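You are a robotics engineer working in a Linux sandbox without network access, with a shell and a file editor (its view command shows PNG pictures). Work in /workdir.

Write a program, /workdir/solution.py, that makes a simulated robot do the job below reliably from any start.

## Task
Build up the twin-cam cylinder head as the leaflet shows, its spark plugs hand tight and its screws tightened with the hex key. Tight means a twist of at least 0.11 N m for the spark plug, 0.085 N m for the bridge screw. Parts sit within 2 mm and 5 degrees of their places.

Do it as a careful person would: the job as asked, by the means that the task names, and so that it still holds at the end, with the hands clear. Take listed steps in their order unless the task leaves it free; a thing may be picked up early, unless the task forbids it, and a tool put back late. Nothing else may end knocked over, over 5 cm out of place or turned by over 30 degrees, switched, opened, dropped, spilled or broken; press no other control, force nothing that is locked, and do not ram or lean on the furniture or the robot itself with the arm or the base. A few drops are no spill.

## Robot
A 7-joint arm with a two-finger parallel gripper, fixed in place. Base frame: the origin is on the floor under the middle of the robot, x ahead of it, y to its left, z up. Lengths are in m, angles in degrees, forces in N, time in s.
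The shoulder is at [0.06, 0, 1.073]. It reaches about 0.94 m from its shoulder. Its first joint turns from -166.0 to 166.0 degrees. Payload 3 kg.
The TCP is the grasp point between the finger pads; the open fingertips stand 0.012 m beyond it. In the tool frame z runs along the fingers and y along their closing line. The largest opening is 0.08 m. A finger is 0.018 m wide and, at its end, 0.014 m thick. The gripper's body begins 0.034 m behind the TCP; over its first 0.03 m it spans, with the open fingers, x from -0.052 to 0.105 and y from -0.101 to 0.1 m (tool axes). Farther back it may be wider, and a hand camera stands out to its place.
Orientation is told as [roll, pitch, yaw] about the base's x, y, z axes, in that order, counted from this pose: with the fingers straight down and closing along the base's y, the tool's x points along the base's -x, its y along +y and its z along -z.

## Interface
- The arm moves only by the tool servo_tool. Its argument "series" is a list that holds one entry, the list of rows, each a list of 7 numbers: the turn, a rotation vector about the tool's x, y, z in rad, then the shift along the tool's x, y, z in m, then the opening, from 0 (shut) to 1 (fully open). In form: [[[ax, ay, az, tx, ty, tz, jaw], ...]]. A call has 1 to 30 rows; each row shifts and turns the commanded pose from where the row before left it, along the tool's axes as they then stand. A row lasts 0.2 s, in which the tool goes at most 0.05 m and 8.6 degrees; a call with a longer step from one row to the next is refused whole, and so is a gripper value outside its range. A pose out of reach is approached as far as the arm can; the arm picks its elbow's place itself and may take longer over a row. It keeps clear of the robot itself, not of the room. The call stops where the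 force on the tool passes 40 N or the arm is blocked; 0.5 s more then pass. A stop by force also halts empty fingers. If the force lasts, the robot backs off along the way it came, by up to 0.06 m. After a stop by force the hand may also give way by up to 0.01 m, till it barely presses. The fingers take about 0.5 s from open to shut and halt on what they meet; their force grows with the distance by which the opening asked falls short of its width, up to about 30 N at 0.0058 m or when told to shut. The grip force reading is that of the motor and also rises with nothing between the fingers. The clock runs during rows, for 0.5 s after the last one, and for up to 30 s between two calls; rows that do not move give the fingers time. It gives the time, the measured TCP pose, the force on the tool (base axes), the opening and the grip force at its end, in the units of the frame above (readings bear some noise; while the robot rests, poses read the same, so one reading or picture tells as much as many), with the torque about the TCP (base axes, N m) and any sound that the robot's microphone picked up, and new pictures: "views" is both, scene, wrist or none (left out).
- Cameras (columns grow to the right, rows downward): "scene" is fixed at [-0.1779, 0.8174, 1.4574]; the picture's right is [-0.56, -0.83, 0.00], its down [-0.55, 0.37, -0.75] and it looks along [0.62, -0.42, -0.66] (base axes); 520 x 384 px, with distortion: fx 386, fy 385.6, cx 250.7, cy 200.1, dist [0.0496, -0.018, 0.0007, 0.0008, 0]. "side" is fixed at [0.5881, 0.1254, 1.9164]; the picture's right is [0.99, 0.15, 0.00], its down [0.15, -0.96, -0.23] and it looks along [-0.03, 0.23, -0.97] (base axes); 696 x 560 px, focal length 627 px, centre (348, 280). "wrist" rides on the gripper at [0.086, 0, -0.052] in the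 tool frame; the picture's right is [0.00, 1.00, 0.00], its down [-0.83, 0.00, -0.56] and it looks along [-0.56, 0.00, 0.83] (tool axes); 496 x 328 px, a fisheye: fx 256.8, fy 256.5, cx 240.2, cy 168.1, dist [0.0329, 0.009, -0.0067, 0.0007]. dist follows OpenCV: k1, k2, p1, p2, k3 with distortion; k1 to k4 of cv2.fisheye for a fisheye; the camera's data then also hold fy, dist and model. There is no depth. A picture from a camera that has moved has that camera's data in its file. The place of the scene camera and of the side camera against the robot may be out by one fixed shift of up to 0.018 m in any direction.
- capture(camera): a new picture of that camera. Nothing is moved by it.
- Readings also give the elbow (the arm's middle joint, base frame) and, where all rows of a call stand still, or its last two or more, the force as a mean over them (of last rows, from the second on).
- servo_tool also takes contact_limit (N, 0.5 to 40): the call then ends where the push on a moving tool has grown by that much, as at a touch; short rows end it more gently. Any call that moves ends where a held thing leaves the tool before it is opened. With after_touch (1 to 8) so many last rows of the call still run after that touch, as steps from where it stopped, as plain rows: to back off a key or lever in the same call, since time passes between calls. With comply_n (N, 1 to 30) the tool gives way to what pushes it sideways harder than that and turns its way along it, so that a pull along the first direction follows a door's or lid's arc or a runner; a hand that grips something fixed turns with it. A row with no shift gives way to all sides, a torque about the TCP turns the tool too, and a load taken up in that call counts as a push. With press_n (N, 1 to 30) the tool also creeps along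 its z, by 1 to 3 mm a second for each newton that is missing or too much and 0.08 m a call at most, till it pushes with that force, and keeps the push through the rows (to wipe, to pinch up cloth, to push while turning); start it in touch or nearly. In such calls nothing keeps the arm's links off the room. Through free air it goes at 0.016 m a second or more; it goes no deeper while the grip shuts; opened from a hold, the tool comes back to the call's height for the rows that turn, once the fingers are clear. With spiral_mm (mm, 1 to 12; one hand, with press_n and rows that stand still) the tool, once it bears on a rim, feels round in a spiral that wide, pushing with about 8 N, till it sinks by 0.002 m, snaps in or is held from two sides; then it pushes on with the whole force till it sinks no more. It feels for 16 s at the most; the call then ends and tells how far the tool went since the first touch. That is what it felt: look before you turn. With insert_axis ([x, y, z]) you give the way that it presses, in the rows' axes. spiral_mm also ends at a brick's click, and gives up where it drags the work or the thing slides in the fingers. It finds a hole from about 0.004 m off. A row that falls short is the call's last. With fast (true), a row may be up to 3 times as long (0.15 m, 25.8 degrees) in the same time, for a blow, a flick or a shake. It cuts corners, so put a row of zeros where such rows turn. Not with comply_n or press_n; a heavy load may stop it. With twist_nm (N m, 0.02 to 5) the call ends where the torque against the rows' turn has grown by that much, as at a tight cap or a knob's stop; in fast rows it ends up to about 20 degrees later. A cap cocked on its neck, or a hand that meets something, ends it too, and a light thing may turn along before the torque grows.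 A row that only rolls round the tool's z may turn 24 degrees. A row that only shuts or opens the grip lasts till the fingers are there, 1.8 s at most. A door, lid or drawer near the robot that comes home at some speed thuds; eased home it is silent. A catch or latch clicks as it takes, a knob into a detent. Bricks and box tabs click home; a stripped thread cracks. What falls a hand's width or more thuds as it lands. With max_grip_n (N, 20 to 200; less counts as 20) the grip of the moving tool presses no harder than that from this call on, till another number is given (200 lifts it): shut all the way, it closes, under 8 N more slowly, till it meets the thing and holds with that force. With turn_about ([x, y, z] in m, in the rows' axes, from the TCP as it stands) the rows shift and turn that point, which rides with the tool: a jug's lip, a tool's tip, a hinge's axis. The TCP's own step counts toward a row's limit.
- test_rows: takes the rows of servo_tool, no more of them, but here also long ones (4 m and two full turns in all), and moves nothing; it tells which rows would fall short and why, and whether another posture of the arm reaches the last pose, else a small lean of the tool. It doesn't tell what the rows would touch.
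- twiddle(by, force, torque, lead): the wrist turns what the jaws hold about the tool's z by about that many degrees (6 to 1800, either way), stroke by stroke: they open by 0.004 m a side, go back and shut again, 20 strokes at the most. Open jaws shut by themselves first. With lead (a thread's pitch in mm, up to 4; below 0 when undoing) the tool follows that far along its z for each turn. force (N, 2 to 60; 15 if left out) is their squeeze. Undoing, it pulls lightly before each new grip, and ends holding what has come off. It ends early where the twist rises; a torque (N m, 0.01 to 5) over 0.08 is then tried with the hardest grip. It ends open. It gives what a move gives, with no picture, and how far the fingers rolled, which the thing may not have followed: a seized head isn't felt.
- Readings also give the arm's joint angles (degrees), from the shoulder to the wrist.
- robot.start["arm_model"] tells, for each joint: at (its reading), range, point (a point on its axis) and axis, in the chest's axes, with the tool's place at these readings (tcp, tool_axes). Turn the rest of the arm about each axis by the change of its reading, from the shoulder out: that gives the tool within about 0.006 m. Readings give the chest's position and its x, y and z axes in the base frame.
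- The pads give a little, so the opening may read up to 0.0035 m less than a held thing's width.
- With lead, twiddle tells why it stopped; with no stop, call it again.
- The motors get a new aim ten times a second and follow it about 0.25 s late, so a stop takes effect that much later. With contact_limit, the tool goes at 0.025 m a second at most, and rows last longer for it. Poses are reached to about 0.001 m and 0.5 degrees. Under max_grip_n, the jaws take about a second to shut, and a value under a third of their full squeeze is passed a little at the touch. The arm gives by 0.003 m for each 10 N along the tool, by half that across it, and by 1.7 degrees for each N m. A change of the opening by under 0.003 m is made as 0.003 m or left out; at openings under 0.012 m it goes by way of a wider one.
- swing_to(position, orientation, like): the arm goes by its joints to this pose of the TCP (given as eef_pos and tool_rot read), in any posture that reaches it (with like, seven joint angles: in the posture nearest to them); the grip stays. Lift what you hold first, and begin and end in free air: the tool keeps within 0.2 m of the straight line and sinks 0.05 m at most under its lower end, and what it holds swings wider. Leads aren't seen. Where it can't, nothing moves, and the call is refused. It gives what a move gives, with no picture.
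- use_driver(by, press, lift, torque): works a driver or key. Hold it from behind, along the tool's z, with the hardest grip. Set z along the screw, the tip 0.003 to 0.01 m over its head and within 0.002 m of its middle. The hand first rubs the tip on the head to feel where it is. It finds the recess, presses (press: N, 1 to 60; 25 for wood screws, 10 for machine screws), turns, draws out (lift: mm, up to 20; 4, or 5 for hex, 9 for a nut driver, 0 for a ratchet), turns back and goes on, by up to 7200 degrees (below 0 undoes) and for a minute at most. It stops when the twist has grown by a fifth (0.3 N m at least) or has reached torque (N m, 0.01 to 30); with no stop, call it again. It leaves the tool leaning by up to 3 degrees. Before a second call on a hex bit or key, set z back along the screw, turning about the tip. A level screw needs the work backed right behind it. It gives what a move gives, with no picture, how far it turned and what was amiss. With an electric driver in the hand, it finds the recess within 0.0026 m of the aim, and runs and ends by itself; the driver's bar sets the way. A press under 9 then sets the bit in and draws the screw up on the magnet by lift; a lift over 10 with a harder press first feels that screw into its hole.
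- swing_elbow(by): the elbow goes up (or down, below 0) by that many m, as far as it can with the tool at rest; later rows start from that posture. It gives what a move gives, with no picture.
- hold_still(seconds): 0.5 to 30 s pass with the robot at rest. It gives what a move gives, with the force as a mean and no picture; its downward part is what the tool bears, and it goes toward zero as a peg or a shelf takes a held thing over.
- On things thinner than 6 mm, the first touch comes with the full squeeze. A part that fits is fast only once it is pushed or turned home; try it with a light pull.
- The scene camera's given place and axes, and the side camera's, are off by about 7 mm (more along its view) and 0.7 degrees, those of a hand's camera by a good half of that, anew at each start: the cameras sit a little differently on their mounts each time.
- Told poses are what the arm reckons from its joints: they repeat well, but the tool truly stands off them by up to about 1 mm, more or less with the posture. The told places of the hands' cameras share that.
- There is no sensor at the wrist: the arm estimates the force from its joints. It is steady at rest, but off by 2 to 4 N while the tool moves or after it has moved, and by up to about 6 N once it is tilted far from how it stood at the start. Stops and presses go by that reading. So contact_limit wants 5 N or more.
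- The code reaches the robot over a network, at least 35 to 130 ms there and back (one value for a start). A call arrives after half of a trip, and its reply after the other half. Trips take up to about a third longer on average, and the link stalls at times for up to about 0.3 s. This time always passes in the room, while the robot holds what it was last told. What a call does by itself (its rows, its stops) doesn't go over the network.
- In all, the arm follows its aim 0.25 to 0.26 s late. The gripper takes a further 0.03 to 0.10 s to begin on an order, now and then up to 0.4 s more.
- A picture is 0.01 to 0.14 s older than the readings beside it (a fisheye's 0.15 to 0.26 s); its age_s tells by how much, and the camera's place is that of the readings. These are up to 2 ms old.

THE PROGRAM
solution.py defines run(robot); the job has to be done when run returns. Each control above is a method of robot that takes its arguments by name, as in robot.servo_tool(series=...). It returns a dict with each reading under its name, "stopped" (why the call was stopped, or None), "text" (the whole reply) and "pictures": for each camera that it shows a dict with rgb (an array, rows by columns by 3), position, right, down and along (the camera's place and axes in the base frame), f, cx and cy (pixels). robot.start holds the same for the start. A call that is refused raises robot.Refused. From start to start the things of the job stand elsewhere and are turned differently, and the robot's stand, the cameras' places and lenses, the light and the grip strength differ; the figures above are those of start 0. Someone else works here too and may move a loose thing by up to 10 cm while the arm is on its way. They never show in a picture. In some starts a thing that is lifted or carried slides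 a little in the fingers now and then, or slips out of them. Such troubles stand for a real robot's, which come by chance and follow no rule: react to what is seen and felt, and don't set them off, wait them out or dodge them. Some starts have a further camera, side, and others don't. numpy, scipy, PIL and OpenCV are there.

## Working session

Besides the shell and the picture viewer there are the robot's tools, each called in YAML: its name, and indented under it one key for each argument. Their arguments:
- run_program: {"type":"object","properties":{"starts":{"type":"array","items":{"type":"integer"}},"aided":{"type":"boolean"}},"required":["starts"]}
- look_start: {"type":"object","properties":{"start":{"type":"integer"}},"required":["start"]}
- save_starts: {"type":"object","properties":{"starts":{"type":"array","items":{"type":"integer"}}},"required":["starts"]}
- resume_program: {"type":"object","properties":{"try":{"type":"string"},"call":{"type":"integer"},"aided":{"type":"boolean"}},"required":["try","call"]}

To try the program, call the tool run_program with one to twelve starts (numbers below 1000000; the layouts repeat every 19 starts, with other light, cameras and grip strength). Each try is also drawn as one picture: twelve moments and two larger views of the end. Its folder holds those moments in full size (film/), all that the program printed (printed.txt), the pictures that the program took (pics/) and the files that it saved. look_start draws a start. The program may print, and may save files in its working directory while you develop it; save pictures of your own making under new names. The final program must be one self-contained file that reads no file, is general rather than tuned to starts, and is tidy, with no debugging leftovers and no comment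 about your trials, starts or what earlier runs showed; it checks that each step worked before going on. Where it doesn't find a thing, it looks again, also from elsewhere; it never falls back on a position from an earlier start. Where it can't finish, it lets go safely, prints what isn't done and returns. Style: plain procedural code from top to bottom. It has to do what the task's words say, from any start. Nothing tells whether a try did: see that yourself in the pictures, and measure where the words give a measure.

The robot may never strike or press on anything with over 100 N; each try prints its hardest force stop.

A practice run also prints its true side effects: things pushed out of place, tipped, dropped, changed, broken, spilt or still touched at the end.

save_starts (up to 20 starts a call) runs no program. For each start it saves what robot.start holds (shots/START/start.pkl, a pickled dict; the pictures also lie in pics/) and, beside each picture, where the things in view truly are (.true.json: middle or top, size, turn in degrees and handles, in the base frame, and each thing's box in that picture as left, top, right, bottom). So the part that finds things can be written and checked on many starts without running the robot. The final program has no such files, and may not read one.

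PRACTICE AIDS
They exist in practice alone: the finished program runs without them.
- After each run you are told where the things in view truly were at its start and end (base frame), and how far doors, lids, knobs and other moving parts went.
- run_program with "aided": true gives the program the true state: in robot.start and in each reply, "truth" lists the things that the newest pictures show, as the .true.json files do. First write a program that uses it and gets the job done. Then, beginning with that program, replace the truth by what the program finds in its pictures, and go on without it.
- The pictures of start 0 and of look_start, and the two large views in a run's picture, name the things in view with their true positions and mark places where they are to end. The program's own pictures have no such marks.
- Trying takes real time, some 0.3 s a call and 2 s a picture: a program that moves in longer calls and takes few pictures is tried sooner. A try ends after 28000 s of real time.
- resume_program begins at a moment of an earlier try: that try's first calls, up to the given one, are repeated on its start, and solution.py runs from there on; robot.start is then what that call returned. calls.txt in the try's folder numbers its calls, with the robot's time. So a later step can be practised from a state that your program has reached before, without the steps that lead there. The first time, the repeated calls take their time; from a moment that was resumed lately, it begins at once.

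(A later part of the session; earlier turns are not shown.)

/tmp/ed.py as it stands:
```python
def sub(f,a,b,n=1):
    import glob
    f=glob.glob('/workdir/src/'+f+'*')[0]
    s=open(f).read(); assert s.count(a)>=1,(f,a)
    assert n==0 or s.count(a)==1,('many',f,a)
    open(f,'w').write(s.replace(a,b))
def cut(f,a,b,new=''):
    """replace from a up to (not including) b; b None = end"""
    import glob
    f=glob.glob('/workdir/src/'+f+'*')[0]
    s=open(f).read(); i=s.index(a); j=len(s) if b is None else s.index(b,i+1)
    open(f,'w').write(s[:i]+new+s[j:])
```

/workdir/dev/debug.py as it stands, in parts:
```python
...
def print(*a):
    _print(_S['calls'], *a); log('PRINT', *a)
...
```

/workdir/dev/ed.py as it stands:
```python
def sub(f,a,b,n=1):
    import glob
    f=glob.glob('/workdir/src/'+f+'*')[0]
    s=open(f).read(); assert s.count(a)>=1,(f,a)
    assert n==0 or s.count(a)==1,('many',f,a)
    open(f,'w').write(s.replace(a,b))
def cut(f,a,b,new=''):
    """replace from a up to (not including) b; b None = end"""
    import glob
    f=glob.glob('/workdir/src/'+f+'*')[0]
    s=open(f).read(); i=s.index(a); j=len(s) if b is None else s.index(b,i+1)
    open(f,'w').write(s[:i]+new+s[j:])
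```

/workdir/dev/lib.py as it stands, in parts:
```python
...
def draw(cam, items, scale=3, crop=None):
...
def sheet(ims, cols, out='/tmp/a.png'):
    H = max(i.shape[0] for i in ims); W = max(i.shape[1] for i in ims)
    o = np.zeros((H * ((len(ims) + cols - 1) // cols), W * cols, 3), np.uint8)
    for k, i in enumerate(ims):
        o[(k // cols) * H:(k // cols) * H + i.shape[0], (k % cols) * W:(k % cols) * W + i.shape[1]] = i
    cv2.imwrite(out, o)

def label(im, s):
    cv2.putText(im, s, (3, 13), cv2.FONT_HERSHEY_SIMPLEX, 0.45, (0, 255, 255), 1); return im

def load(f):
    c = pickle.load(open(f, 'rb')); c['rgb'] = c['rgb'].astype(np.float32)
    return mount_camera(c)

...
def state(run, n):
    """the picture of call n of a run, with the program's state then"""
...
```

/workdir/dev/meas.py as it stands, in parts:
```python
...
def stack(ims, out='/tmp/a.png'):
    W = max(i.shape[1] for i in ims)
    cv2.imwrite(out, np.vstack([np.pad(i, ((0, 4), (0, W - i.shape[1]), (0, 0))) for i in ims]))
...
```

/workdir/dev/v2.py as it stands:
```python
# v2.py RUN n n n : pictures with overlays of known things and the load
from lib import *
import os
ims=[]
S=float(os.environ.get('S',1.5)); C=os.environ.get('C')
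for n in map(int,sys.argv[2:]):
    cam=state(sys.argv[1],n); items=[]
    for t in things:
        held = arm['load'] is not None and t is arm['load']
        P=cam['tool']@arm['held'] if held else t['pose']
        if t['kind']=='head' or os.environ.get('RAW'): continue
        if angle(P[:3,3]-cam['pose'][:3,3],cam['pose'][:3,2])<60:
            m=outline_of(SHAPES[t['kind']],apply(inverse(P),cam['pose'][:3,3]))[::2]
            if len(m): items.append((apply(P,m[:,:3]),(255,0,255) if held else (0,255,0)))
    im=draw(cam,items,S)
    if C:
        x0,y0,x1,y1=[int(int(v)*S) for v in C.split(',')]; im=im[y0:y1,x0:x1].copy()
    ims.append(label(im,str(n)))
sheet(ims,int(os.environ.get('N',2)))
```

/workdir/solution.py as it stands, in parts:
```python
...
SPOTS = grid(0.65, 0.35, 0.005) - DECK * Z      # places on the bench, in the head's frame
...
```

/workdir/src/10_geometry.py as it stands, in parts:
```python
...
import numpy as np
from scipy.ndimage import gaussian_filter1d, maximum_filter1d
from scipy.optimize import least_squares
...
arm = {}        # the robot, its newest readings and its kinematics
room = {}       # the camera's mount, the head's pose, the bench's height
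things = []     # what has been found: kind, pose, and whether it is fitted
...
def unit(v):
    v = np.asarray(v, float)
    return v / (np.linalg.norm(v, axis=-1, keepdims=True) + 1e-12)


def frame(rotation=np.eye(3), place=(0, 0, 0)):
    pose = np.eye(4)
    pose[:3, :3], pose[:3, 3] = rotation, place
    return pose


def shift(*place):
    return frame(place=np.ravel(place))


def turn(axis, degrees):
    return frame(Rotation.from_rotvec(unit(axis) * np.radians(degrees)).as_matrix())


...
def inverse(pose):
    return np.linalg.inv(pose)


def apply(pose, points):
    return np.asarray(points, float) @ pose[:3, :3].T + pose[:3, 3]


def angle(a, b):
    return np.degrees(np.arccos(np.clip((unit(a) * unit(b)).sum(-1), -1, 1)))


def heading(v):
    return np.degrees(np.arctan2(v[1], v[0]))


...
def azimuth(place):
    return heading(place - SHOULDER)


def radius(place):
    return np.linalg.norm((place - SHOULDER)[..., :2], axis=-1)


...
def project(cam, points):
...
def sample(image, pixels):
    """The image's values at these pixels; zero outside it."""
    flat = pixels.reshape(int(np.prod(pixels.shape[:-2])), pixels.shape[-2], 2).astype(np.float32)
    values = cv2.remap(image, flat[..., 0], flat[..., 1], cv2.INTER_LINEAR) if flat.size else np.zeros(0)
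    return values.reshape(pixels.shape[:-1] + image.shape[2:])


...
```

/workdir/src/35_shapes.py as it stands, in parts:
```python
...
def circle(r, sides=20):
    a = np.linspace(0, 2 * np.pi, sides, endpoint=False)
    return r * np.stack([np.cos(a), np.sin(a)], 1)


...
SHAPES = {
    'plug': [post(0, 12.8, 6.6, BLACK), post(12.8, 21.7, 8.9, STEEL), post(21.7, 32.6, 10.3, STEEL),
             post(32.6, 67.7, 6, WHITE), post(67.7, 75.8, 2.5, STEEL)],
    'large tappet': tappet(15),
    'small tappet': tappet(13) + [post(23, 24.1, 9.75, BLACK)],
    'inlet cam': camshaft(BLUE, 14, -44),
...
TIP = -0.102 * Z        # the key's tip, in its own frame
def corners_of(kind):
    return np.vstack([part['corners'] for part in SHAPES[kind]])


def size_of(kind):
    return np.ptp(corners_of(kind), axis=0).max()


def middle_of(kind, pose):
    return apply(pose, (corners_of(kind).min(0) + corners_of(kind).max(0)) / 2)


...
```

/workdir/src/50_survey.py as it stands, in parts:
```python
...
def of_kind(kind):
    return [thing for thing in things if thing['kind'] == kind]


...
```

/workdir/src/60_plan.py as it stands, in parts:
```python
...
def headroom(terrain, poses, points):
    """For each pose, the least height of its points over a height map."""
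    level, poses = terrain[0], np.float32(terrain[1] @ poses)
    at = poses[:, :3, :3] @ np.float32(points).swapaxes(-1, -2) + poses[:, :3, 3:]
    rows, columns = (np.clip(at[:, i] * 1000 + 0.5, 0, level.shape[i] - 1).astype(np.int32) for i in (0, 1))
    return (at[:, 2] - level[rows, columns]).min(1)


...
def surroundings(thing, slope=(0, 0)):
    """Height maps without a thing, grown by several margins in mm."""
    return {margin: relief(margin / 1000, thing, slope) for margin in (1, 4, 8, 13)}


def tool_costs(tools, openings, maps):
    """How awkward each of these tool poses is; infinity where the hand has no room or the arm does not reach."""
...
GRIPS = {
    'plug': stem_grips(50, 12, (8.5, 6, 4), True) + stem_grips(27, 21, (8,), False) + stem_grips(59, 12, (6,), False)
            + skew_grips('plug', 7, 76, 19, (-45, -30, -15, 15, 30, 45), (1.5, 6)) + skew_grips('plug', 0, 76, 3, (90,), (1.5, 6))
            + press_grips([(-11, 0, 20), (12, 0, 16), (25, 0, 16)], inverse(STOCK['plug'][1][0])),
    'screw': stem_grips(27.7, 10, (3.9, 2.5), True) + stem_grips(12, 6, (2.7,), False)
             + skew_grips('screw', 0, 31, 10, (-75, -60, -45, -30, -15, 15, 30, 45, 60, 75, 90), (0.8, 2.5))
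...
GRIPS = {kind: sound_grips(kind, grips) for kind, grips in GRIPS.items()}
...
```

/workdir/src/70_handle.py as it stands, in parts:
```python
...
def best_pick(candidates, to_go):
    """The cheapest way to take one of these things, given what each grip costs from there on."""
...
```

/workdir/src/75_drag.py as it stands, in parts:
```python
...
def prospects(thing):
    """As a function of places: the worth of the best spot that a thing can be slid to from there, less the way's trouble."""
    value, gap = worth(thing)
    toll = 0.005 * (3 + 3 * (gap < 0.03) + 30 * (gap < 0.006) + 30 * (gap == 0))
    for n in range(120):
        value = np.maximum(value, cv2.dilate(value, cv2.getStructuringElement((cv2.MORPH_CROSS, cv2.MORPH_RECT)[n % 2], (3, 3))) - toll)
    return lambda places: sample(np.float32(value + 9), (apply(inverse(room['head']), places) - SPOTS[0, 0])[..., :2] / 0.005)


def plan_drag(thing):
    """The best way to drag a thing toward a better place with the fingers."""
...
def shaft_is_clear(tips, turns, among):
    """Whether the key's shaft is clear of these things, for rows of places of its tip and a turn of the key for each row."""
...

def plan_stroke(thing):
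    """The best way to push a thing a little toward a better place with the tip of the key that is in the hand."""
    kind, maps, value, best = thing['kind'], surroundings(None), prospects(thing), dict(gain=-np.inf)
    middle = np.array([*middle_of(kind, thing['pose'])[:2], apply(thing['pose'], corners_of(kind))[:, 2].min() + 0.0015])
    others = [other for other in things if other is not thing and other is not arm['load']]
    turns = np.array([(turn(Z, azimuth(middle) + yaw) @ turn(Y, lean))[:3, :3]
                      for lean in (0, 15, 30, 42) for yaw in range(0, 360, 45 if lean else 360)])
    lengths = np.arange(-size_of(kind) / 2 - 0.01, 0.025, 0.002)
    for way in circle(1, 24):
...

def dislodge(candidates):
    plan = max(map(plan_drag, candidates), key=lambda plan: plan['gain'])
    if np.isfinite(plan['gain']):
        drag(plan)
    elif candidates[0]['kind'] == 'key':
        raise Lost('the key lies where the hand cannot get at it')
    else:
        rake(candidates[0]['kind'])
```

```bash
cd /workdir/dev; export OMP_NUM_THREADS=1 OPENBLAS_NUM_THREADS=1; cat > t49.py <<'E'
from lib import *
ims=[]
for run,a,b,p in (('027_start0',20,60,(102,123,-78)),('027_start25',20,60,(72,-85,-70)),('027_start2',744,790,(60,101,-78)),('027_start2',800,880,(374,82,-78))):
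    d='/workdir/runs/'+run; L=[]
    for f in sorted(glob.glob(d+'/c[0-9]*.pkl')):
        n=int(f[-8:-4])
        if a<=n<=b:
            cam=state(run+'/',n); P=apply(room['head'],np.array(p)/1000)
            if angle(P-cam['pose'][:3,3],cam['pose'][:3,2])<50 and sample(cam['clear'],project(cam,P[None,None]))[0,0]>0.9: L.append((np.linalg.norm(P-cam['pose'][:3,3]),n,cam,P))
    print(run,room['head'][:3,3].round(3),heading(room['head'][:3,0]),P.round(3),radius(P))
    L=sorted(L,key=lambda t:t[:2])[:3]
    ims+=[label(draw(c,[(P[None],(0,255,0))],0.6/dist,(480,360)),'%s %d %.2f'%(run,n,dist)) for dist,n,c,P in L]
sheet(ims,3)
E
python3 t49.py; cd ..; W=150 dev/lg 027_start2 788 900 "refit\|lower\|look_round\|forget\|find_again\|best_pick" | head -40
```

```text
027_start0 [0.645 0.431 0.822] -45.0691341543071 [0.804 0.446 0.744] 0.8670248213907943
027_start25 [0.396 0.466 0.822] -44.82869505209707 [0.387 0.355 0.752] 0.4828450816674104
027_start2 [ 0.66  -0.15   0.821] -89.88522085413699 [ 0.761 -0.21   0.743] 0.7318708097106045
027_start2 [ 0.66  -0.15   0.821] -89.88522085413699 [ 0.743 -0.524  0.743] 0.8606853524549495
 788 2130 FOUND screw<55.8 104.0 -79.3|0.99 0.05 0.10> TRUE-me [-159.1 -40.5 115.4] tilt 0 me 84.0
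 788 2130 plan_stroke -> {gain=0.07333 ends=[<372.1 61.1 18.8|0.16 0.20 -0.97> <334.1 61.2 18.8|0.16 0.20 -0.97>] step=<-166.6 -659.6 -821.3|0 0 1>} 
 788 2130 plan_stroke -> {gain=0.1528 ends=[<52.0 100.3 21.3|0 0 -1> <94.6 111.6 21.3|0 0 -1>] step=<-137.1 -655.8 -821.3|0 0 1>} 
 799 2165 FOUND screw<-157.7 43.4 -77.8|0.11 0.99 0.06> TRUE-me [ 67.9 5.7 114.5] tilt 0 me 86.5
 799 2165 plan_stroke -> {gain=0.07333 ends=[<372.1 61.1 18.8|0.16 0.20 -0.97> <334.1 61.2 18.8|0.16 0.20 -0.97>] step=<-166.6 -659.6 -821.3|0 0 1>} 
 799 2165 plan_stroke -> {gain=-inf} 
 811 2206 FOUND screw<341.3 9.2 -79.3|0 0.99 0.11> TRUE-me [-429.5 39.8 115.3] tilt 0 me 83.6
 811 2206 plan_stroke -> {gain=-inf} 
 811 2206 plan_stroke -> {gain=-inf} 
 811 2206 PRINT Trying again: the screw lies where neither the hand nor the key gets at it
 811 2206 recover
 811 2206 put_aside
 811 2206 stand_key <179.8 -145.3 29.0|0 0 -1>
 811 2206 insert <179.8 -145.3 29.0|0 0 -1> 0.011 block<274.9 -145.4 -82.0|0 0 1>
 813 2214 gauge -> 0.001488 cam813 held-nominal [-0.8 -0. 1. ]
 829 2250 plan_drag -> {gain=-inf} 
 829 2250 plan_drag -> {gain=0.5368 thing=screw<341.3 9.2 -79.3|0 0.99 0.11> grip=grip(use 3 w 0) tool=<327.6 37.1 -62.5|0.12 0.04 -0.99> step=<-177.3
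 829 2250 drag {gain=0.5368 thing=screw<341.3 9.2 -79.3|0 0.99 0.11> grip=grip(use 3 w 0) tool=<327.6 37.1 -62.5|0.12 0.04 -0.99> step=<-177.3 -730.1 
 829 2250 approach screw<341.3 9.2 -79.3|0 0.99 0.11> <327.6 37.1 -62.5|0.12 0.04 -0.99> 0
 831 2259 approach -> False 
 831 2259 plan_drag -> {gain=-inf} 
 831 2259 plan_drag -> {gain=0.462 thing=screw<341.4 9.2 -79.3|-0.08 0.99 0.11> grip=grip(use 3 w 0) tool=<323.3 36.0 -65.1|0.29 0.05 -0.96> step=<-17
 831 2259 drag {gain=0.462 thing=screw<341.4 9.2 -79.3|-0.08 0.99 0.11> grip=grip(use 3 w 0) tool=<323.3 36.0 -65.1|0.29 0.05 -0.96> step=<-170.3 -618
 831 2259 approach screw<341.4 9.2 -79.3|-0.08 0.99 0.11> <323.3 36.0 -65.1|0.29 0.05 -0.96> 0
 837 2274 * servo_tool <306.6 76.3 -66.7|0.29 0.05 -0.96> 
 846 2299 FOUND screw<362.3 104.8 -79.4|-0.60 -0.79 0.10> TRUE-me [-441.3 -28.4 115.5] tilt 0 me 84.0
 846 2299 plan_drag -> {gain=-inf} 
 846 2299 plan_drag -> {gain=0.04774 thing=screw<362.3 104.8 -79.4|-0.60 -0.79 0.10> grip=grip(use 3 w 0) tool=<336.1 88.8 -60.7|0.19 0.26 -0.95> step
 846 2299 drag {gain=0.04774 thing=screw<362.3 104.8 -79.4|-0.60 -0.79 0.10> grip=grip(use 3 w 0) tool=<336.1 88.8 -60.7|0.19 0.26 -0.95> step=<-224.0
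 846 2299 approach screw<362.3 104.8 -79.4|-0.60 -0.79 0.10> <336.1 88.8 -60.7|0.19 0.26 -0.95> 0
 852 2321 * servo_tool <265.5 -4.4 -65.2|0.18 0.26 -0.95> 
 860 2342 FOUND screw<342.3 95.6 -79.5|-0.02 -0.99 0.10> TRUE-me [-430.2 -16.2 115.6] tilt 0 me 84.0
 860 2342 approach screw<342.3 95.6 -79.5|-0.02 -0.99 0.10> <341.8 68.3 -64.7|0 0.24 -0.97> 0.017 
 866 2356 grasp -> None grip(use 1 w 10) n23 open 8.8
 870 2367 * servo_tool <-399.5 -43.3 -55.8|0 -0.24 -0.97> stopped in row 7: the held thing left the tool; the commanded pose is now the measured one
 879 2388 FOUND screw<-392.2 -74.0 -79.4|0.08 0.99 0.10> TRUE-me [302.5 -5. 115.5] tilt 0 me 84.0
 879 2388 approach screw<-392.2 -74.0 -79.4|0.08 0.99 0.10> <-389.8 -46.0 -65.3|-0.04 -0.48 -0.87> 0.017 
 885 2401 grasp -> None grip(use 0 w 10) n5 open 8.8
 886 2402 insert <77.6 -67.8 59.1|0.77 0.28 -0.57> 0.0108
 888 2408 gauge -> 0 cam888 TRUE-me [-176.2 -0.5 -46.8] tilt 0 me 0.4 held-nominal [-1. 0. 0.4]
```

View /tmp/a.png

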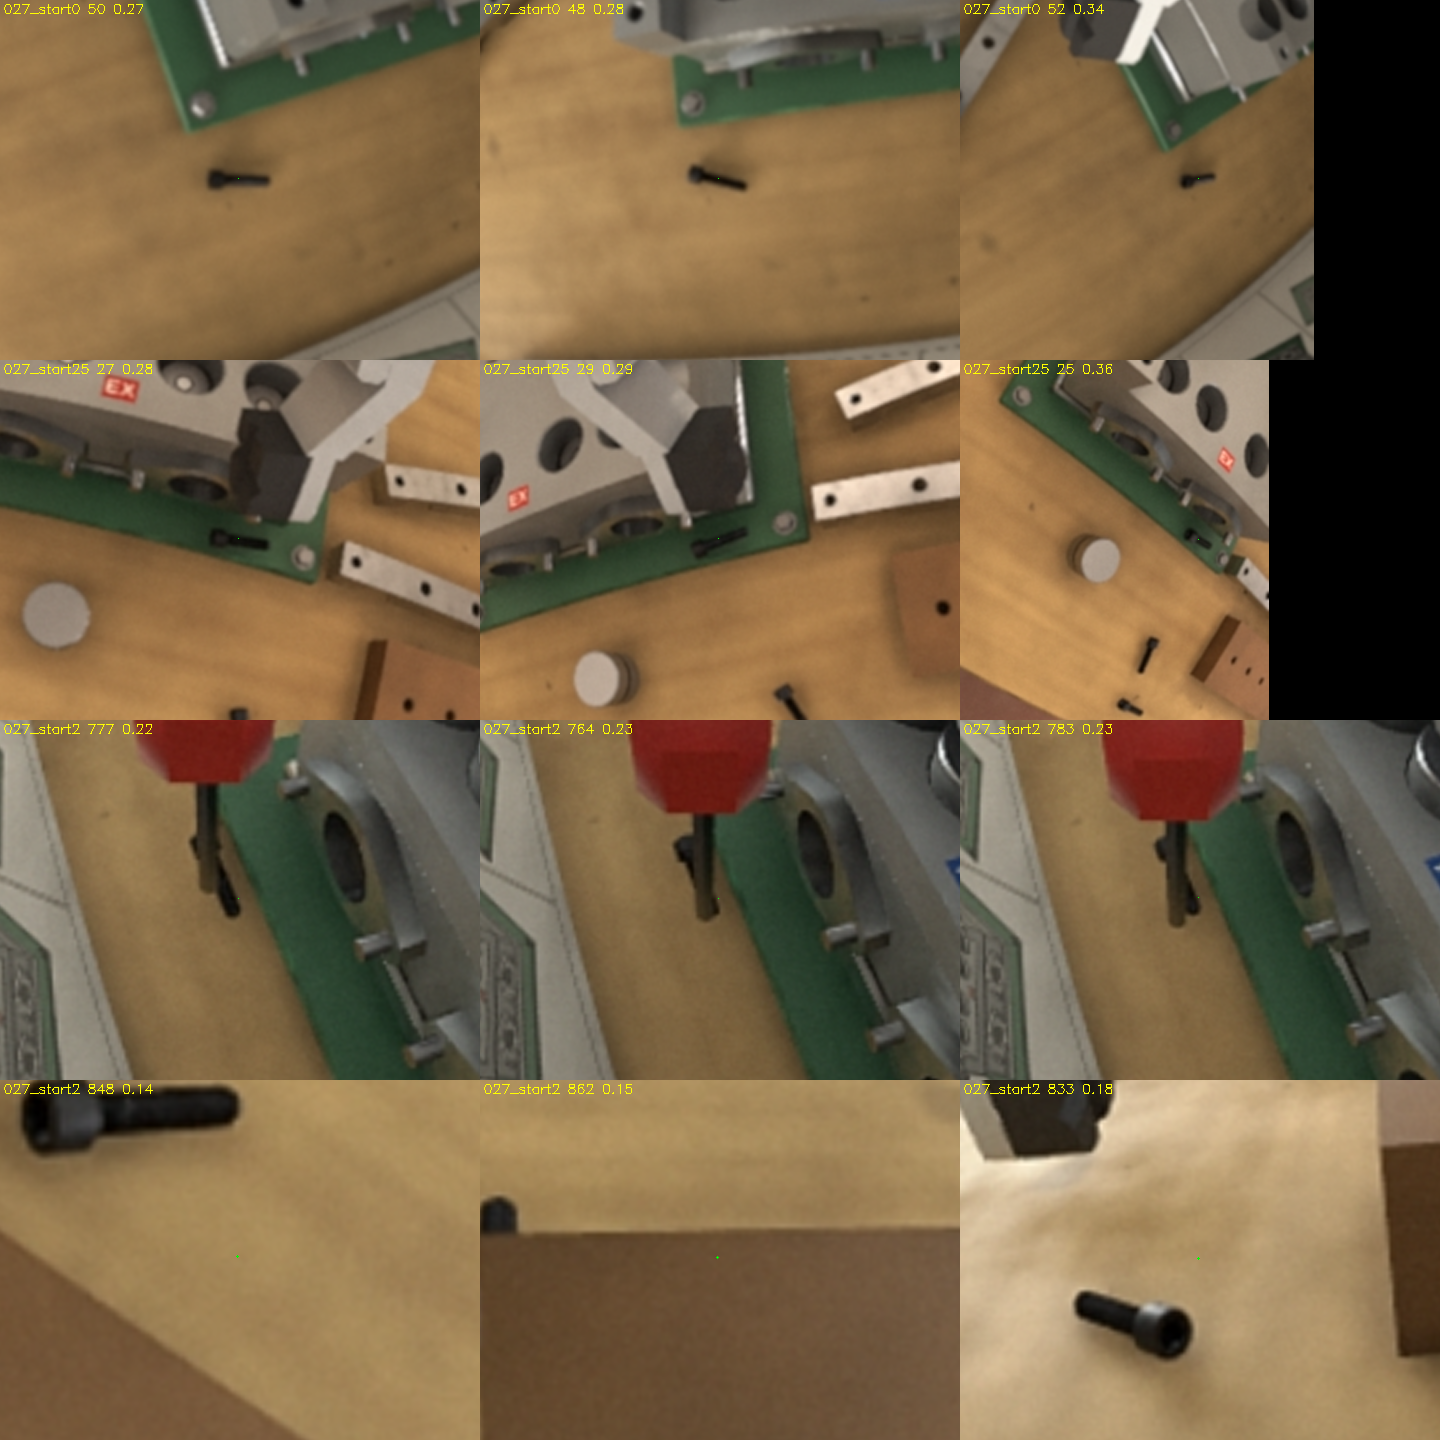

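```bash
cd /workdir; awk '$1==799 || $1==811' runs/027_start2/log.txt | grep "refit\|FOUND\|forget" | sed 's/  */ /g' | cut -c1-150; grep -h -B1 FOUND runs/02[67]*/log.txt | grep refit | awk '{k=$6; sub(/<.*/,"",k); s=$5; if(s<0.6) print k, s}' | sort | uniq | awk '{a[$1]=a[$1]" "$2} END{for(k in a) print k, a[k]}'; cd dev; S=1.2 N=3 python3 v2.py 027_start2/ 795 797 799 807 809 811
```

```text
 799 2165 refit -> 0.7083 screw<-157.2 44.0 -77.9|0.08 0.99 0.07> [cam799] TRUE-me [ 67.8 5. 114.5] tilt 0 me 86.1
 799 2165 refit -> 0.7273 screw<-157.7 43.4 -77.8|0.11 0.99 0.06> [cam799] TRUE-me [ 67.9 5.7 114.5] tilt 0 me 86.5
 799 2165 FOUND screw<-157.7 43.4 -77.8|0.11 0.99 0.06> TRUE-me [ 67.9 5.7 114.5] tilt 0 me 86.5
 811 2206 refit -> 0.6271 screw<341.2 8.9 -79.1|-0.00 0.99 0.11> [cam809 cam811] TRUE-me [-429.3 40.1 115.1] tilt 0 me 83.8
 811 2206 refit -> 0.74 screw<341.3 9.2 -79.3|0.00 0.99 0.11> [cam809 cam811] TRUE-me [-429.5 39.8 115.3] tilt 0 me 83.6
 811 2206 FOUND screw<341.3 9.2 -79.3|0.00 0.99 0.11> TRUE-me [-429.5 39.8 115.3] tilt 0 me 83.6
key  0.5817
leaflet  0.5035 0.5388 0.5616
exhaust  0.5734
plug  0.589Traceback (most recent call last):
  File "/workdir/dev/v2.py", line 7, in <module>
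    cam=state(sys.argv[1],n); items=[]
  File "/workdir/dev/lib.py", line 75, in state
    cam, (a, r, t), truth = pickle.load(open(d + '/c%04d.pkl' % n, 'rb'))
                                        ~~~~^^^^^^^^^^^^^^^^^^^^^^^^^^^^
FileNotFoundError: [Errno 2] No such file or directory: '/workdir/runs/027_start2/c0795.pkl'
```

```bash
cd /workdir/dev; ls ../runs/027_start2 | grep "c079\|c080\|c081" | tr '\n' ' '; S=1.1 N=3 python3 v2.py 027_start2/ 794 796 799 $(ls ../runs/027_start2 | grep "c080\|c0811" | tail -3 | sed 's/c0//; s/.pkl//')
```

```text
c0794.pkl c0796.pkl c0799.pkl c0806.pkl c0809.pkl c0811.pkl c0813.pkl c0815.pkl 
```

View /tmp/a.png

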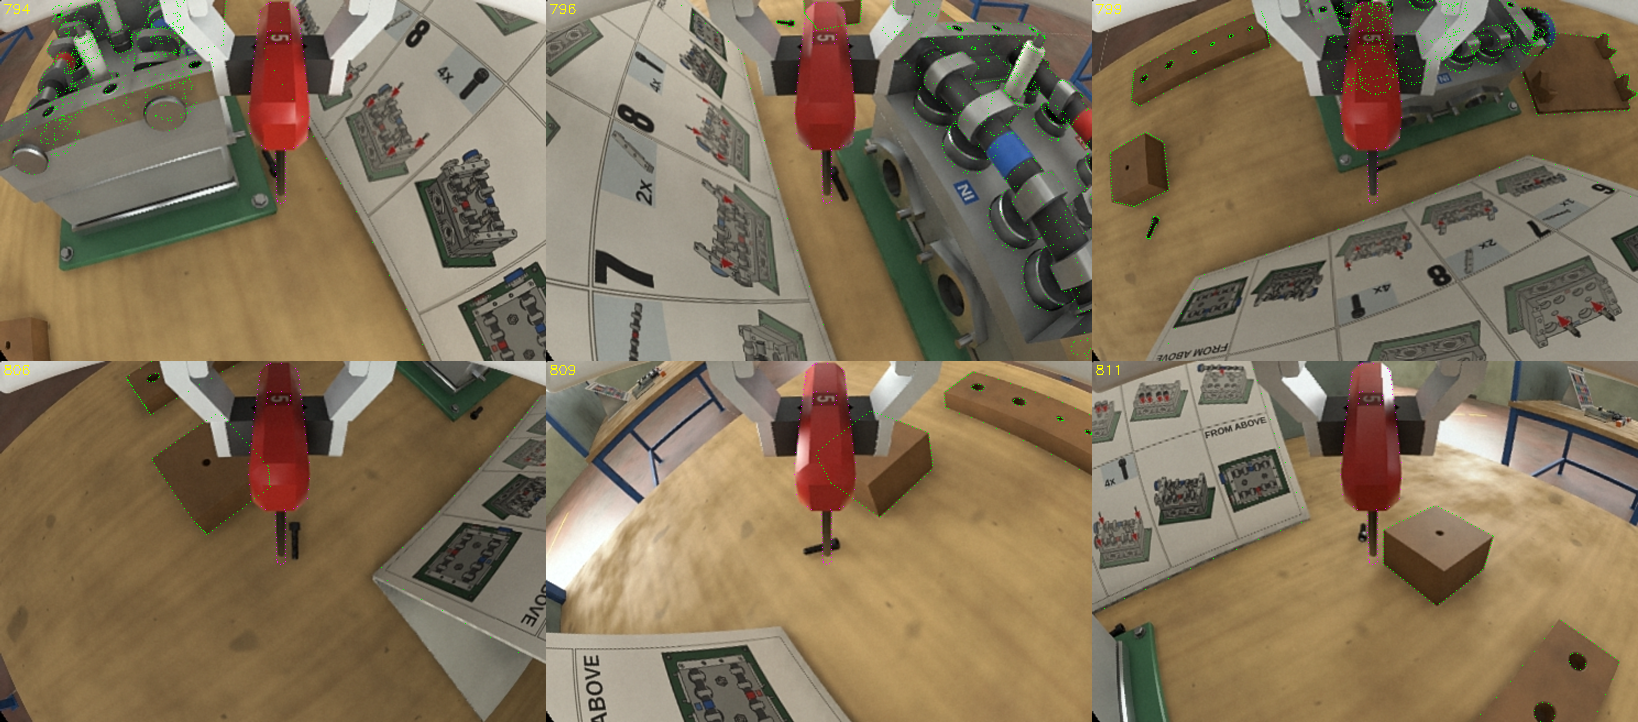

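```bash
cd /workdir; grep -h -B1 FOUND runs/02[67]*/log.txt | grep refit | grep "\[cam[0-9]*\]" | sed 's/  */ /g' | cut -c1-140; cd dev; export OMP_NUM_THREADS=1 OPENBLAS_NUM_THREADS=1; python3 - <<'E'
from ed import *
cut('75','def plan_stroke(','def dislodge(','''def pushed_ends(thing, tips):
    """Where the two ends of a thing are, step by step, as the key's tip goes along each of these level paths."""
    outline = apply(thing['pose'], corners_of(thing['kind']))[:, :2]
    middle, size, yaw = cv2.minAreaRect(np.float32(outline))
    along = turn(Z, yaw + 90 * (size[1] > size[0]))[:2, 0] * (max(size) / 2 - 0.35 * min(size))
    ends, trail = np.tile([middle - along, middle + along], (len(tips), 1, 1)), []
    for tip in tips.transpose(1, 0, 2):
        axis = ends[:, 1] - ends[:, 0]
        at = np.clip(((tip - ends[:, 0]) * axis).sum(1) / (axis ** 2).sum(1), 0, 1)[:, None]
        away = ends[:, 0] + at * axis - tip
        push = unit(away) * np.maximum(0, 0.35 * min(size) + 0.0026 - np.linalg.norm(away, axis=1, keepdims=True))
        ends = ends + push[:, None] * (np.stack([1 - at, at], 1) / ((1 - at) ** 2 + at ** 2)[:, None])
        ends = ends.mean(1, keepdims=True) + unit(ends[:, 1:] - ends[:, :1]) * np.linalg.norm(along) * [[-1], [1]]
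        trail.append(ends)
    return np.stack(trail, 1)


def plan_stroke(thing, held):
    """The best way to push a thing a little toward a better place with the tip of the key, which is held in this way."""
    kind, maps, best = thing['kind'], surroundings(of_kind('key')[0]), dict(gain=0.0)
    middle, others = middle_of(kind, thing['pose']), [other for other in things if other is not thing and other['kind'] != 'key']
    ways, reach = circle(1, 24), size_of(kind) / 2
    offsets, lengths = np.linspace(-reach, reach, 17), np.arange(-reach - 0.01, 0.03, 0.002)
    paths = (middle[:2] + ways[:, None, None] * lengths[:, None] + (ways[:, ::-1] * [-1, 1])[:, None, None] * offsets[:, None, None]).reshape(-1, len(lengths), 2)
    ends = np.pad(pushed_ends(thing, paths), [(0, 0)] * 3 + [(0, 1)])
    values = prospects(thing)(ends).mean(2).reshape(len(ways), len(offsets), -1)
    gains = minimum_filter1d(values - values[..., :1], 3, axis=1).reshape(len(paths), -1)
    paths = np.pad(paths, [(0, 0), (0, 0), (0, 1)], constant_values=apply(thing['pose'], corners_of(kind))[:, 2].min() + 0.0015)
    turns = np.array([(turn(Z, azimuth(middle) + yaw) @ turn(Y, lean))[:3, :3]
                      for lean in (0, 10, 20, 30, 42) for yaw in range(0, 360, 45 if lean else 360)])
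    spins = np.array([turn(Z, spin) @ shift(-TIP) @ inverse(held) for spin in range(0, 360, 30)])
    for i in np.argsort(-gains.max(1)):
        if gains[i].max() < best['gain'] + 0.02:
            break
        tips = paths[i] + 0.0026 * np.hypot(turns[:, 0, 2], turns[:, 1, 2])[:, None, None] * Z
        free, off_it, strokes = shaft_is_clear(tips, turns, others), shaft_is_clear(tips, turns, [thing]), []
        for n in range(len(turns)):
            first = off_it[n].argmin() - 2
            room_for = np.append(free[n, first:], False).argmin()
            if first >= 0 and room_for > 3 and gains[i, first:first + room_for].max() > best['gain'] + 0.02:
                last = first + gains[i, first:first + room_for].argmax()
                strokes += [(last, [frame(turns[n], tips[n, j]) @ spin for j in (first, last)]) for spin in spins]
        if strokes:
            tools = np.array([stroke[1] for stroke in strokes]).reshape(-1, 4, 4)
            costs = tool_costs(tools, np.full(len(tools), 0.0165), maps)
            costs[headroom(maps[4], tools, apply(held, SHAPES['key'][0]['corners'])) < 0.003] = np.inf
            nets = gains[i, [stroke[0] for stroke in strokes]] - 0.004 * costs.reshape(-1, 2).max(1)
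            if nets.max() > best['gain']:
                last, tools = strokes[nets.argmax()]
                best = dict(gain=nets.max(), thing=thing, tools=tools, step=shift((ends[i, last] - ends[i, 0]).mean(0)), ends=ends[i, [0, last]])
    return best


def rake(kind):
    pass


''')
sub('10','import gaussian_filter1d, maximum_filter1d','import gaussian_filter1d, maximum_filter1d, minimum_filter1d')
E
cat > t50.py <<'E'
from lib import *
import time
def cp(run,n):
    d='/workdir/runs/'+run; f=max((int(x.split('_')[-1][:-4]),x) for x in glob.glob(d+'/cp_*.pkl') if int(x.split('_')[-1][:-4])<=n)[1]
    a,r,t,_=pickle.load(open(f,'rb')); arm.update(a); room.clear(); room.update(r); things[:]=t; arm['failed']=[]
def hf(p): return (apply(inverse(room['head']),p)*1000).round()
def near(kind,p): return min([t for t in of_kind(kind) if not t['fitted']],key=lambda t:np.linalg.norm(hf(middle_of(kind,t['pose']))[:2]-p))
KG=[g for g in GRIPS['key'] if g['width']<0.02]
def sim(t,grips):
    kind=t['kind']
    for i in range(10):
        t0=time.time()
        c=best_pick([t],np.zeros(len(GRIPS[kind])))['cost']; m=hf(middle_of(kind,t['pose']))
        if c<14: print('  ok',m,round(c)); return
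        d=plan_drag(t)
        if np.isfinite(d['gain']): print('  drag',m,round(c,0),round(d['gain'],2),d['grip']['use'],(room['head'][:3,:3].T@d['step'][:3,3]*1000).round(),round(time.time()-t0)); t['pose']=d['step']@t['pose']; continue
        for g in grips:
            held=inverse(g['pose']); p=plan_stroke(t,held)
            if p['gain']>0: break
        else: print('  STUCK',m,round(time.time()-t0)); return
        print('  stroke',m,round(p['gain'],2),'slant %.0f'%np.degrees(np.arcsin(held[0,2])),[hf(apply(e@held,TIP)).tolist() for e in p['tools']],(room['head'][:3,:3].T@(p['tools'][0]@held)[:3,2]).round(2),round(time.time()-t0),flush=True)
        e=p['ends']; mid=middle_of(kind,t['pose'])
        t['pose']=p['step']@shift(mid)@turn(Z,heading(e[1,1]-e[1,0])-heading(e[0,1]-e[0,0]))@shift(-mid)@t['pose']
if __name__=='__main__':
  print([round(np.degrees(np.arcsin(inverse(g['pose'])[0,2]))) for g in KG])
  for run,ns,p in (('027_start0',(60,490),(102,123)),('027_start2',(60,736),(58,101)),('027_start2',(736,),(374,82)),('027_start25',(60,612),(72,-85))):
    for n in ns:
        cp(run,n); print(run,n); t=near('screw',p)
        if run=='027_start25': t['pose']=shift(room['head'][:3,:3]@[0.001,-0.001,0.0038])@t['pose']
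        sim(t,KG)
E
time python3 t50.py
```

```text
 755 2031 refit -> 0.9677 screw<42.7 99.5 -79.3|0.99 0.13 0.10> [cam750] TRUE-me [-145.9 -37.2 115.4] tilt 0 me 84.0
 766 2068 refit -> 0.9 screw<55.3 105.0 -79.4|0.98 -0.17 0.09> [cam761] TRUE-me [-158.5 -38.2 115.7] tilt 0 me 84.6
 788 2130 refit -> 0.9688 screw<55.8 104.0 -79.3|0.99 0.05 0.10> [cam786] TRUE-me [-159.1 -40.5 115.4] tilt 0 me 84.0
 799 2165 refit -> 0.7273 screw<-157.7 43.4 -77.8|0.11 0.99 0.06> [cam799] TRUE-me [ 67.9 5.7 114.5] tilt 0 me 86.5
[0, 0, -15, -15, -30, -30, -43, -43, -53, -53]
027_start0 60
  stroke [102. 124. -78.] 0.02 slant -0 [[100.0, 114.0, -79.0], [100.0, 146.0, -79.0]] [ 0.26 -0.43  0.87] 4
  STUCK [112. 140. -78.] 1
027_start0 490
  stroke [102. 124. -78.] 0.01 slant -0 [[98.0, 115.0, -79.0], [105.0, 142.0, -79.0]] [ 0.34 -0.57  0.74] 6
  STUCK [113. 143. -78.] 1
027_start2 60
  stroke [ 59. 101. -78.] 0.08 slant -0 [[80.0, 99.0, -80.0], [46.0, 100.0, -80.0]] [0.05 0.17 0.98] 4
  STUCK [ 57. 108. -78.] 4
027_start2 736
  stroke [ 59. 101. -78.] 0.08 slant -0 [[80.0, 99.0, -80.0], [46.0, 100.0, -80.0]] [0.05 0.17 0.98] 8
  STUCK [ 57. 108. -78.] 8
027_start2 736
  stroke [375.  82. -78.] 0.06 slant -0 [[391.0, 83.0, -80.0], [354.0, 93.0, -80.0]] [-0.21 -0.27  0.94] 1
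  drag [349.  95. -78.] inf -0.03 3 [-47. -58.   0.] 1
  ok [301.  37. -78.] 5
027_start25 60
  drag [ 73. -86. -69.] inf 0.65 3 [-38. -24.   0.] 1
  ok [  35. -110.  -69.] 4
027_start25 612
  stroke [ 73. -86. -69.] 0.99 slant -0 [[54.0, -79.0, -72.0], [92.0, -101.0, -72.0]] [-0.12 -0.13  0.98] 2
  ok [  82. -108.  -69.] 6
real	0m42.269s
user	0m41.835s
sys	0m0.416s
```

```bash
cd /workdir/dev; export OMP_NUM_THREADS=1 OPENBLAS_NUM_THREADS=1; python3 - <<'E'
from ed import *
sub('75',"if gains[i].max() < best['gain'] + 0.02:","if gains[i].max() < 1.2 * best['gain']:")
sub('75',".max() > best['gain'] + 0.02:",".max() > 1.2 * best['gain']:")
sub('75',"dict(gain=0.0)","dict(gain=0.003)")
sub('75',"nets = gains[i, [stroke[0] for stroke in strokes]] - 0.004 * costs.reshape(-1, 2).max(1)","nets = gains[i, [stroke[0] for stroke in strokes]] / (1 + costs.reshape(-1, 2).max(1) / 20)")
sub('75',"    toll = 0.005 * (3 + 3 * (gap < 0.03) + 30 * (gap < 0.006) + 30 * (gap == 0))\n","    far = np.clip(radius(apply(room['head'], SPOTS)) - 0.82, 0, 1)\n    toll = 0.005 * (3 + 3 * (gap < 0.03) + 30 * (gap < 0.006) + 30 * (gap == 0) + 300 * far)\n")
E
sed -i "s/if p\['gain'\]>0: break/if 'tools' in p: break/; s/range(10):/range(14):/" t50.py; time python3 t50.py
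```

```text
[0, 0, -15, -15, -30, -30, -43, -43, -53, -53]
027_start0 60
  stroke [102. 124. -78.] 0.04 slant -0 [[120.0, 131.0, -79.0], [113.0, 119.0, -79.0]] [ 0.26 -0.43  0.87] 1
  stroke [101. 120. -78.] 0.01 slant -0 [[84.0, 122.0, -80.0], [90.0, 125.0, -80.0]] [-0.29 -0.18  0.94] 1
  STUCK [102. 122. -78.] 1
027_start0 490
  stroke [102. 124. -78.] 0.05 slant -0 [[98.0, 137.0, -79.0], [99.0, 119.0, -79.0]] [ 0.34 -0.57  0.74] 5
  stroke [100. 113. -78.] 0.01 slant -0 [[98.0, 124.0, -79.0], [98.0, 112.0, -79.0]] [ 0.34 -0.57  0.74] 12
  stroke [100. 106. -78.] 0.01 slant -15 [[78.0, 106.0, -80.0], [84.0, 106.0, -80.0]] [-0.33  0.08  0.94] 12
  stroke [101. 106. -78.] 0.01 slant -15 [[80.0, 106.0, -80.0], [86.0, 106.0, -80.0]] [-0.33  0.08  0.94] 11
  stroke [103. 106. -78.] 0.01 slant -15 [[83.0, 110.0, -81.0], [87.0, 103.0, -81.0]] [0. 0. 1.] 10
  stroke [104. 106. -78.] 0.01 slant -15 [[82.0, 106.0, -81.0], [88.0, 106.0, -81.0]] [0. 0. 1.] 12
  stroke [105. 107. -78.] 0.01 slant -15 [[84.0, 105.0, -81.0], [91.0, 107.0, -81.0]] [ 0. -0.  1.] 12
  stroke [108. 107. -78.] 0.0 slant -0 [[103.0, 119.0, -79.0], [105.0, 112.0, -79.0]] [ 0.34 -0.58  0.74] 4
  stroke [108. 106. -78.] 0.01 slant -15 [[87.0, 102.0, -80.0], [92.0, 105.0, -80.0]] [ 0.17 -0.04  0.98] 6
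  stroke [109. 106. -78.] 0.01 slant -15 [[88.0, 104.0, -81.0], [97.0, 107.0, -81.0]] [-0. -0.  1.] 9
  stroke [112. 108. -78.] 0.02 slant -15 [[96.0, 105.0, -79.0], [99.0, 116.0, -79.0]] [ 0.34 -0.58  0.74] 16
  stroke [115. 108. -78.] 0.02 slant -0 [[121.0, 115.0, -80.0], [118.0, 110.0, -80.0]] [ 0.17 -0.3   0.94] 2
  stroke [114. 106. -78.] 0.01 slant -0 [[102.0, 123.0, -79.0], [99.0, 111.0, -79.0]] [ 0.33 -0.58  0.74] 7
  stroke [115. 104. -78.] 0.01 slant -0 [[100.0, 120.0, -79.0], [100.0, 108.0, -79.0]] [ 0.33 -0.58  0.74] 3
027_start2 60
  stroke [ 59. 101. -78.] 0.08 slant -0 [[80.0, 99.0, -80.0], [46.0, 100.0, -80.0]] [0.05 0.17 0.98] 4
  stroke [ 57. 108. -78.] 0.0 slant -0 [[37.0, 99.0, -80.0], [42.0, 104.0, -80.0]] [0.05 0.17 0.98] 1
  stroke [ 58. 108. -78.] 0.02 slant -0 [[39.0, 100.0, -81.0], [56.0, 117.0, -81.0]] [0. 0. 1.] 1
  stroke [ 63. 119. -78.] 0.13 slant -0 [[45.0, 122.0, -81.0], [83.0, 132.0, -81.0]] [0. 0. 1.] 1
  stroke [ 89. 130. -78.] 0.17 slant -0 [[81.0, 134.0, -81.0], [117.0, 124.0, -81.0]] [0. 0. 1.] 1
  ok [123. 127. -78.] 2
027_start2 736
  stroke [ 59. 101. -78.] 0.08 slant -0 [[80.0, 99.0, -80.0], [46.0, 100.0, -80.0]] [0.05 0.17 0.98] 8
  stroke [ 57. 108. -78.] 0.0 slant -0 [[36.0, 100.0, -81.0], [43.0, 104.0, -81.0]] [0. 0. 1.] 3
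  stroke [ 59. 109. -78.] 0.06 slant -0 [[44.0, 100.0, -81.0], [64.0, 134.0, -81.0]] [0. 0. 1.] 1
  stroke [ 72. 133. -78.] 0.13 slant -0 [[57.0, 141.0, -81.0], [101.0, 141.0, -81.0]] [0. 0. 1.] 1
  stroke [101. 131. -78.] 0.15 slant -0 [[89.0, 131.0, -81.0], [128.0, 120.0, -81.0]] [0. 0. 1.] 1
  ok [133. 118. -78.] 6
027_start2 736
  stroke [375.  82. -78.] 0.23 slant -0 [[391.0, 85.0, -80.0], [349.0, 96.0, -80.0]] [-0.21 -0.27  0.94] 1
  stroke [345.  89. -78.] 0.17 slant -0 [[349.0, 106.0, -80.0], [326.0, 67.0, -80.0]] [-0.34 -0.05  0.94] 1
  ok [319.  66. -78.] 7
027_start25 60
  drag [ 73. -86. -69.] inf 0.65 3 [-38. -24.   0.] 1
  ok [  35. -110.  -69.] 4
027_start25 612
  stroke [ 73. -86. -69.] 0.99 slant -0 [[54.0, -79.0, -72.0], [92.0, -101.0, -72.0]] [-0.12 -0.13  0.98] 2
  ok [  82. -108.  -69.] 6
real	2m31.426s
user	2m30.537s
sys	0m0.856s
```

```bash
cd /workdir/dev; export OMP_NUM_THREADS=1 OPENBLAS_NUM_THREADS=1; cat > t51.py <<'E'
from t50 import *
for n in (60,490):
    cp('027_start0',n); t=near('screw',(102,123))
    if n==60:
        v=prospects(t)
        for y in range(150,70,-10): print(y,v(apply(room['head'],np.array([[(x/1000,y/1000,0) for x in range(70,190,10)]])))[0].round(2))
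    for g in KG[:8]:
        held=inverse(g['pose']); t0=time.time(); p=plan_stroke(t,held)
        print(n,(held[:3,2]).round(2),round(p['gain'],2),[hf(apply(e@held,TIP)).tolist() for e in p.get('tools',[])],(room['head'][:3,:3].T@(p['tools'][0]@held)[:3,2]).round(2) if 'tools' in p else '',round(time.time()-t0),flush=True)
print([(inverse(g['pose'])[:3,2].round(2).tolist(),g['width']) for g in GRIPS['key'] if g['width']>0.02][::2])
E
python3 t51.py
```

```text
150 [10.22 10.13 10.04  9.94  9.85  9.77  9.75  9.73  9.7   9.62  9.53  9.43]
140 [10.18 10.14 10.05  9.95  9.87  9.79  9.76  9.74  9.72  9.7   9.71  9.65]
130 [10.03 10.03 10.04  9.96  9.88  9.89  9.93  9.93  9.92  9.91  9.89  9.87]
120 [ 9.89  9.89  9.89  9.96 10.03 10.04 10.09 10.14 10.14 10.13 10.11 10.09]
110 [ 9.75  9.74  9.86 10.   10.15 10.23 10.24 10.3  10.33 10.32 10.31 10.3 ]
100 [ 9.59  9.59  9.72  9.86 10.01 10.17 10.4  10.42 10.48 10.49 10.49 10.48]
90 [ 9.51  9.51  9.51  9.51  9.52 10.05 10.53 10.55 10.58 10.62 10.64 10.64]
80 [ 9.5   9.5   9.5   9.5   9.52 10.12 10.61 10.65 10.68 10.71 10.74 10.77]
60 [-0.  0. -1.] 0.04 [[120.0, 131.0, -79.0], [113.0, 119.0, -79.0]] [ 0.26 -0.43  0.87] 0
60 [ 0. -0. -1.] 0.04 [[120.0, 131.0, -79.0], [113.0, 119.0, -79.0]] [ 0.26 -0.43  0.87] 0
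60 [-0.26 -0.   -0.97] 0.04 [[119.0, 129.0, -80.0], [113.0, 119.0, -80.0]] [-0.04 -0.17  0.98] 0
60 [-0.26  0.   -0.97] 0.04 [[119.0, 129.0, -80.0], [113.0, 119.0, -80.0]] [-0.04 -0.17  0.98] 0
60 [-0.5  -0.   -0.87] 0.04 [[119.0, 129.0, -81.0], [113.0, 119.0, -81.0]] [-0. -0.  1.] 0
60 [-0.5   0.   -0.87] 0.04 [[119.0, 129.0, -81.0], [113.0, 119.0, -81.0]] [0. 0. 1.] 0
60 [-0.68 -0.   -0.73] 0.04 [[119.0, 129.0, -81.0], [113.0, 119.0, -81.0]] [0. 0. 1.] 0
60 [-0.68  0.   -0.73] 0.04 [[119.0, 129.0, -81.0], [113.0, 119.0, -81.0]] [-0.  0.  1.] 0
490 [-0.  0. -1.] 0.05 [[98.0, 137.0, -79.0], [99.0, 119.0, -79.0]] [ 0.34 -0.57  0.74] 5
490 [ 0. -0. -1.] 0.05 [[98.0, 137.0, -79.0], [99.0, 119.0, -79.0]] [ 0.34 -0.57  0.74] 5
490 [-0.26 -0.   -0.97] 0.06 [[97.0, 137.0, -79.0], [97.0, 113.0, -79.0]] [ 0.34 -0.57  0.74] 2
490 [-0.26  0.   -0.97] 0.06 [[97.0, 137.0, -79.0], [97.0, 113.0, -79.0]] [ 0.34 -0.57  0.74] 2
490 [-0.5  -0.   -0.87] 0.08 [[85.0, 136.0, -80.0], [106.0, 115.0, -80.0]] [ 0.17 -0.04  0.98] 0
490 [-0.5   0.   -0.87] 0.08 [[85.0, 136.0, -80.0], [106.0, 115.0, -80.0]] [ 0.17 -0.04  0.98] 0
490 [-0.68 -0.   -0.73] 0.06 [[97.0, 135.0, -79.0], [97.0, 113.0, -79.0]] [ 0.65 -0.16  0.74] 1
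490 [-0.68  0.   -0.73] 0.06 [[97.0, 135.0, -79.0], [97.0, 113.0, -79.0]] [ 0.65 -0.16  0.74] 1
[([0.0, 0.0, -1.0], 0.0735), ([-0.26, 0.0, -0.97], 0.0735), ([0.26, 0.0, -0.97], 0.0735), ([-0.5, 0.0, -0.87], 0.0735), ([0.5, 0.0, -0.87], 0.0735), ([-0.68, 0.0, -0.73], 0.0735), ([0.68, 0.0, -0.73], 0.0735), ([-0.8, 0.0, -0.6], 0.0735), ([-0.82, 0.0, -0.57], 0.0735), ([-0.71, -0.0, -0.71], 0.0735)]
```

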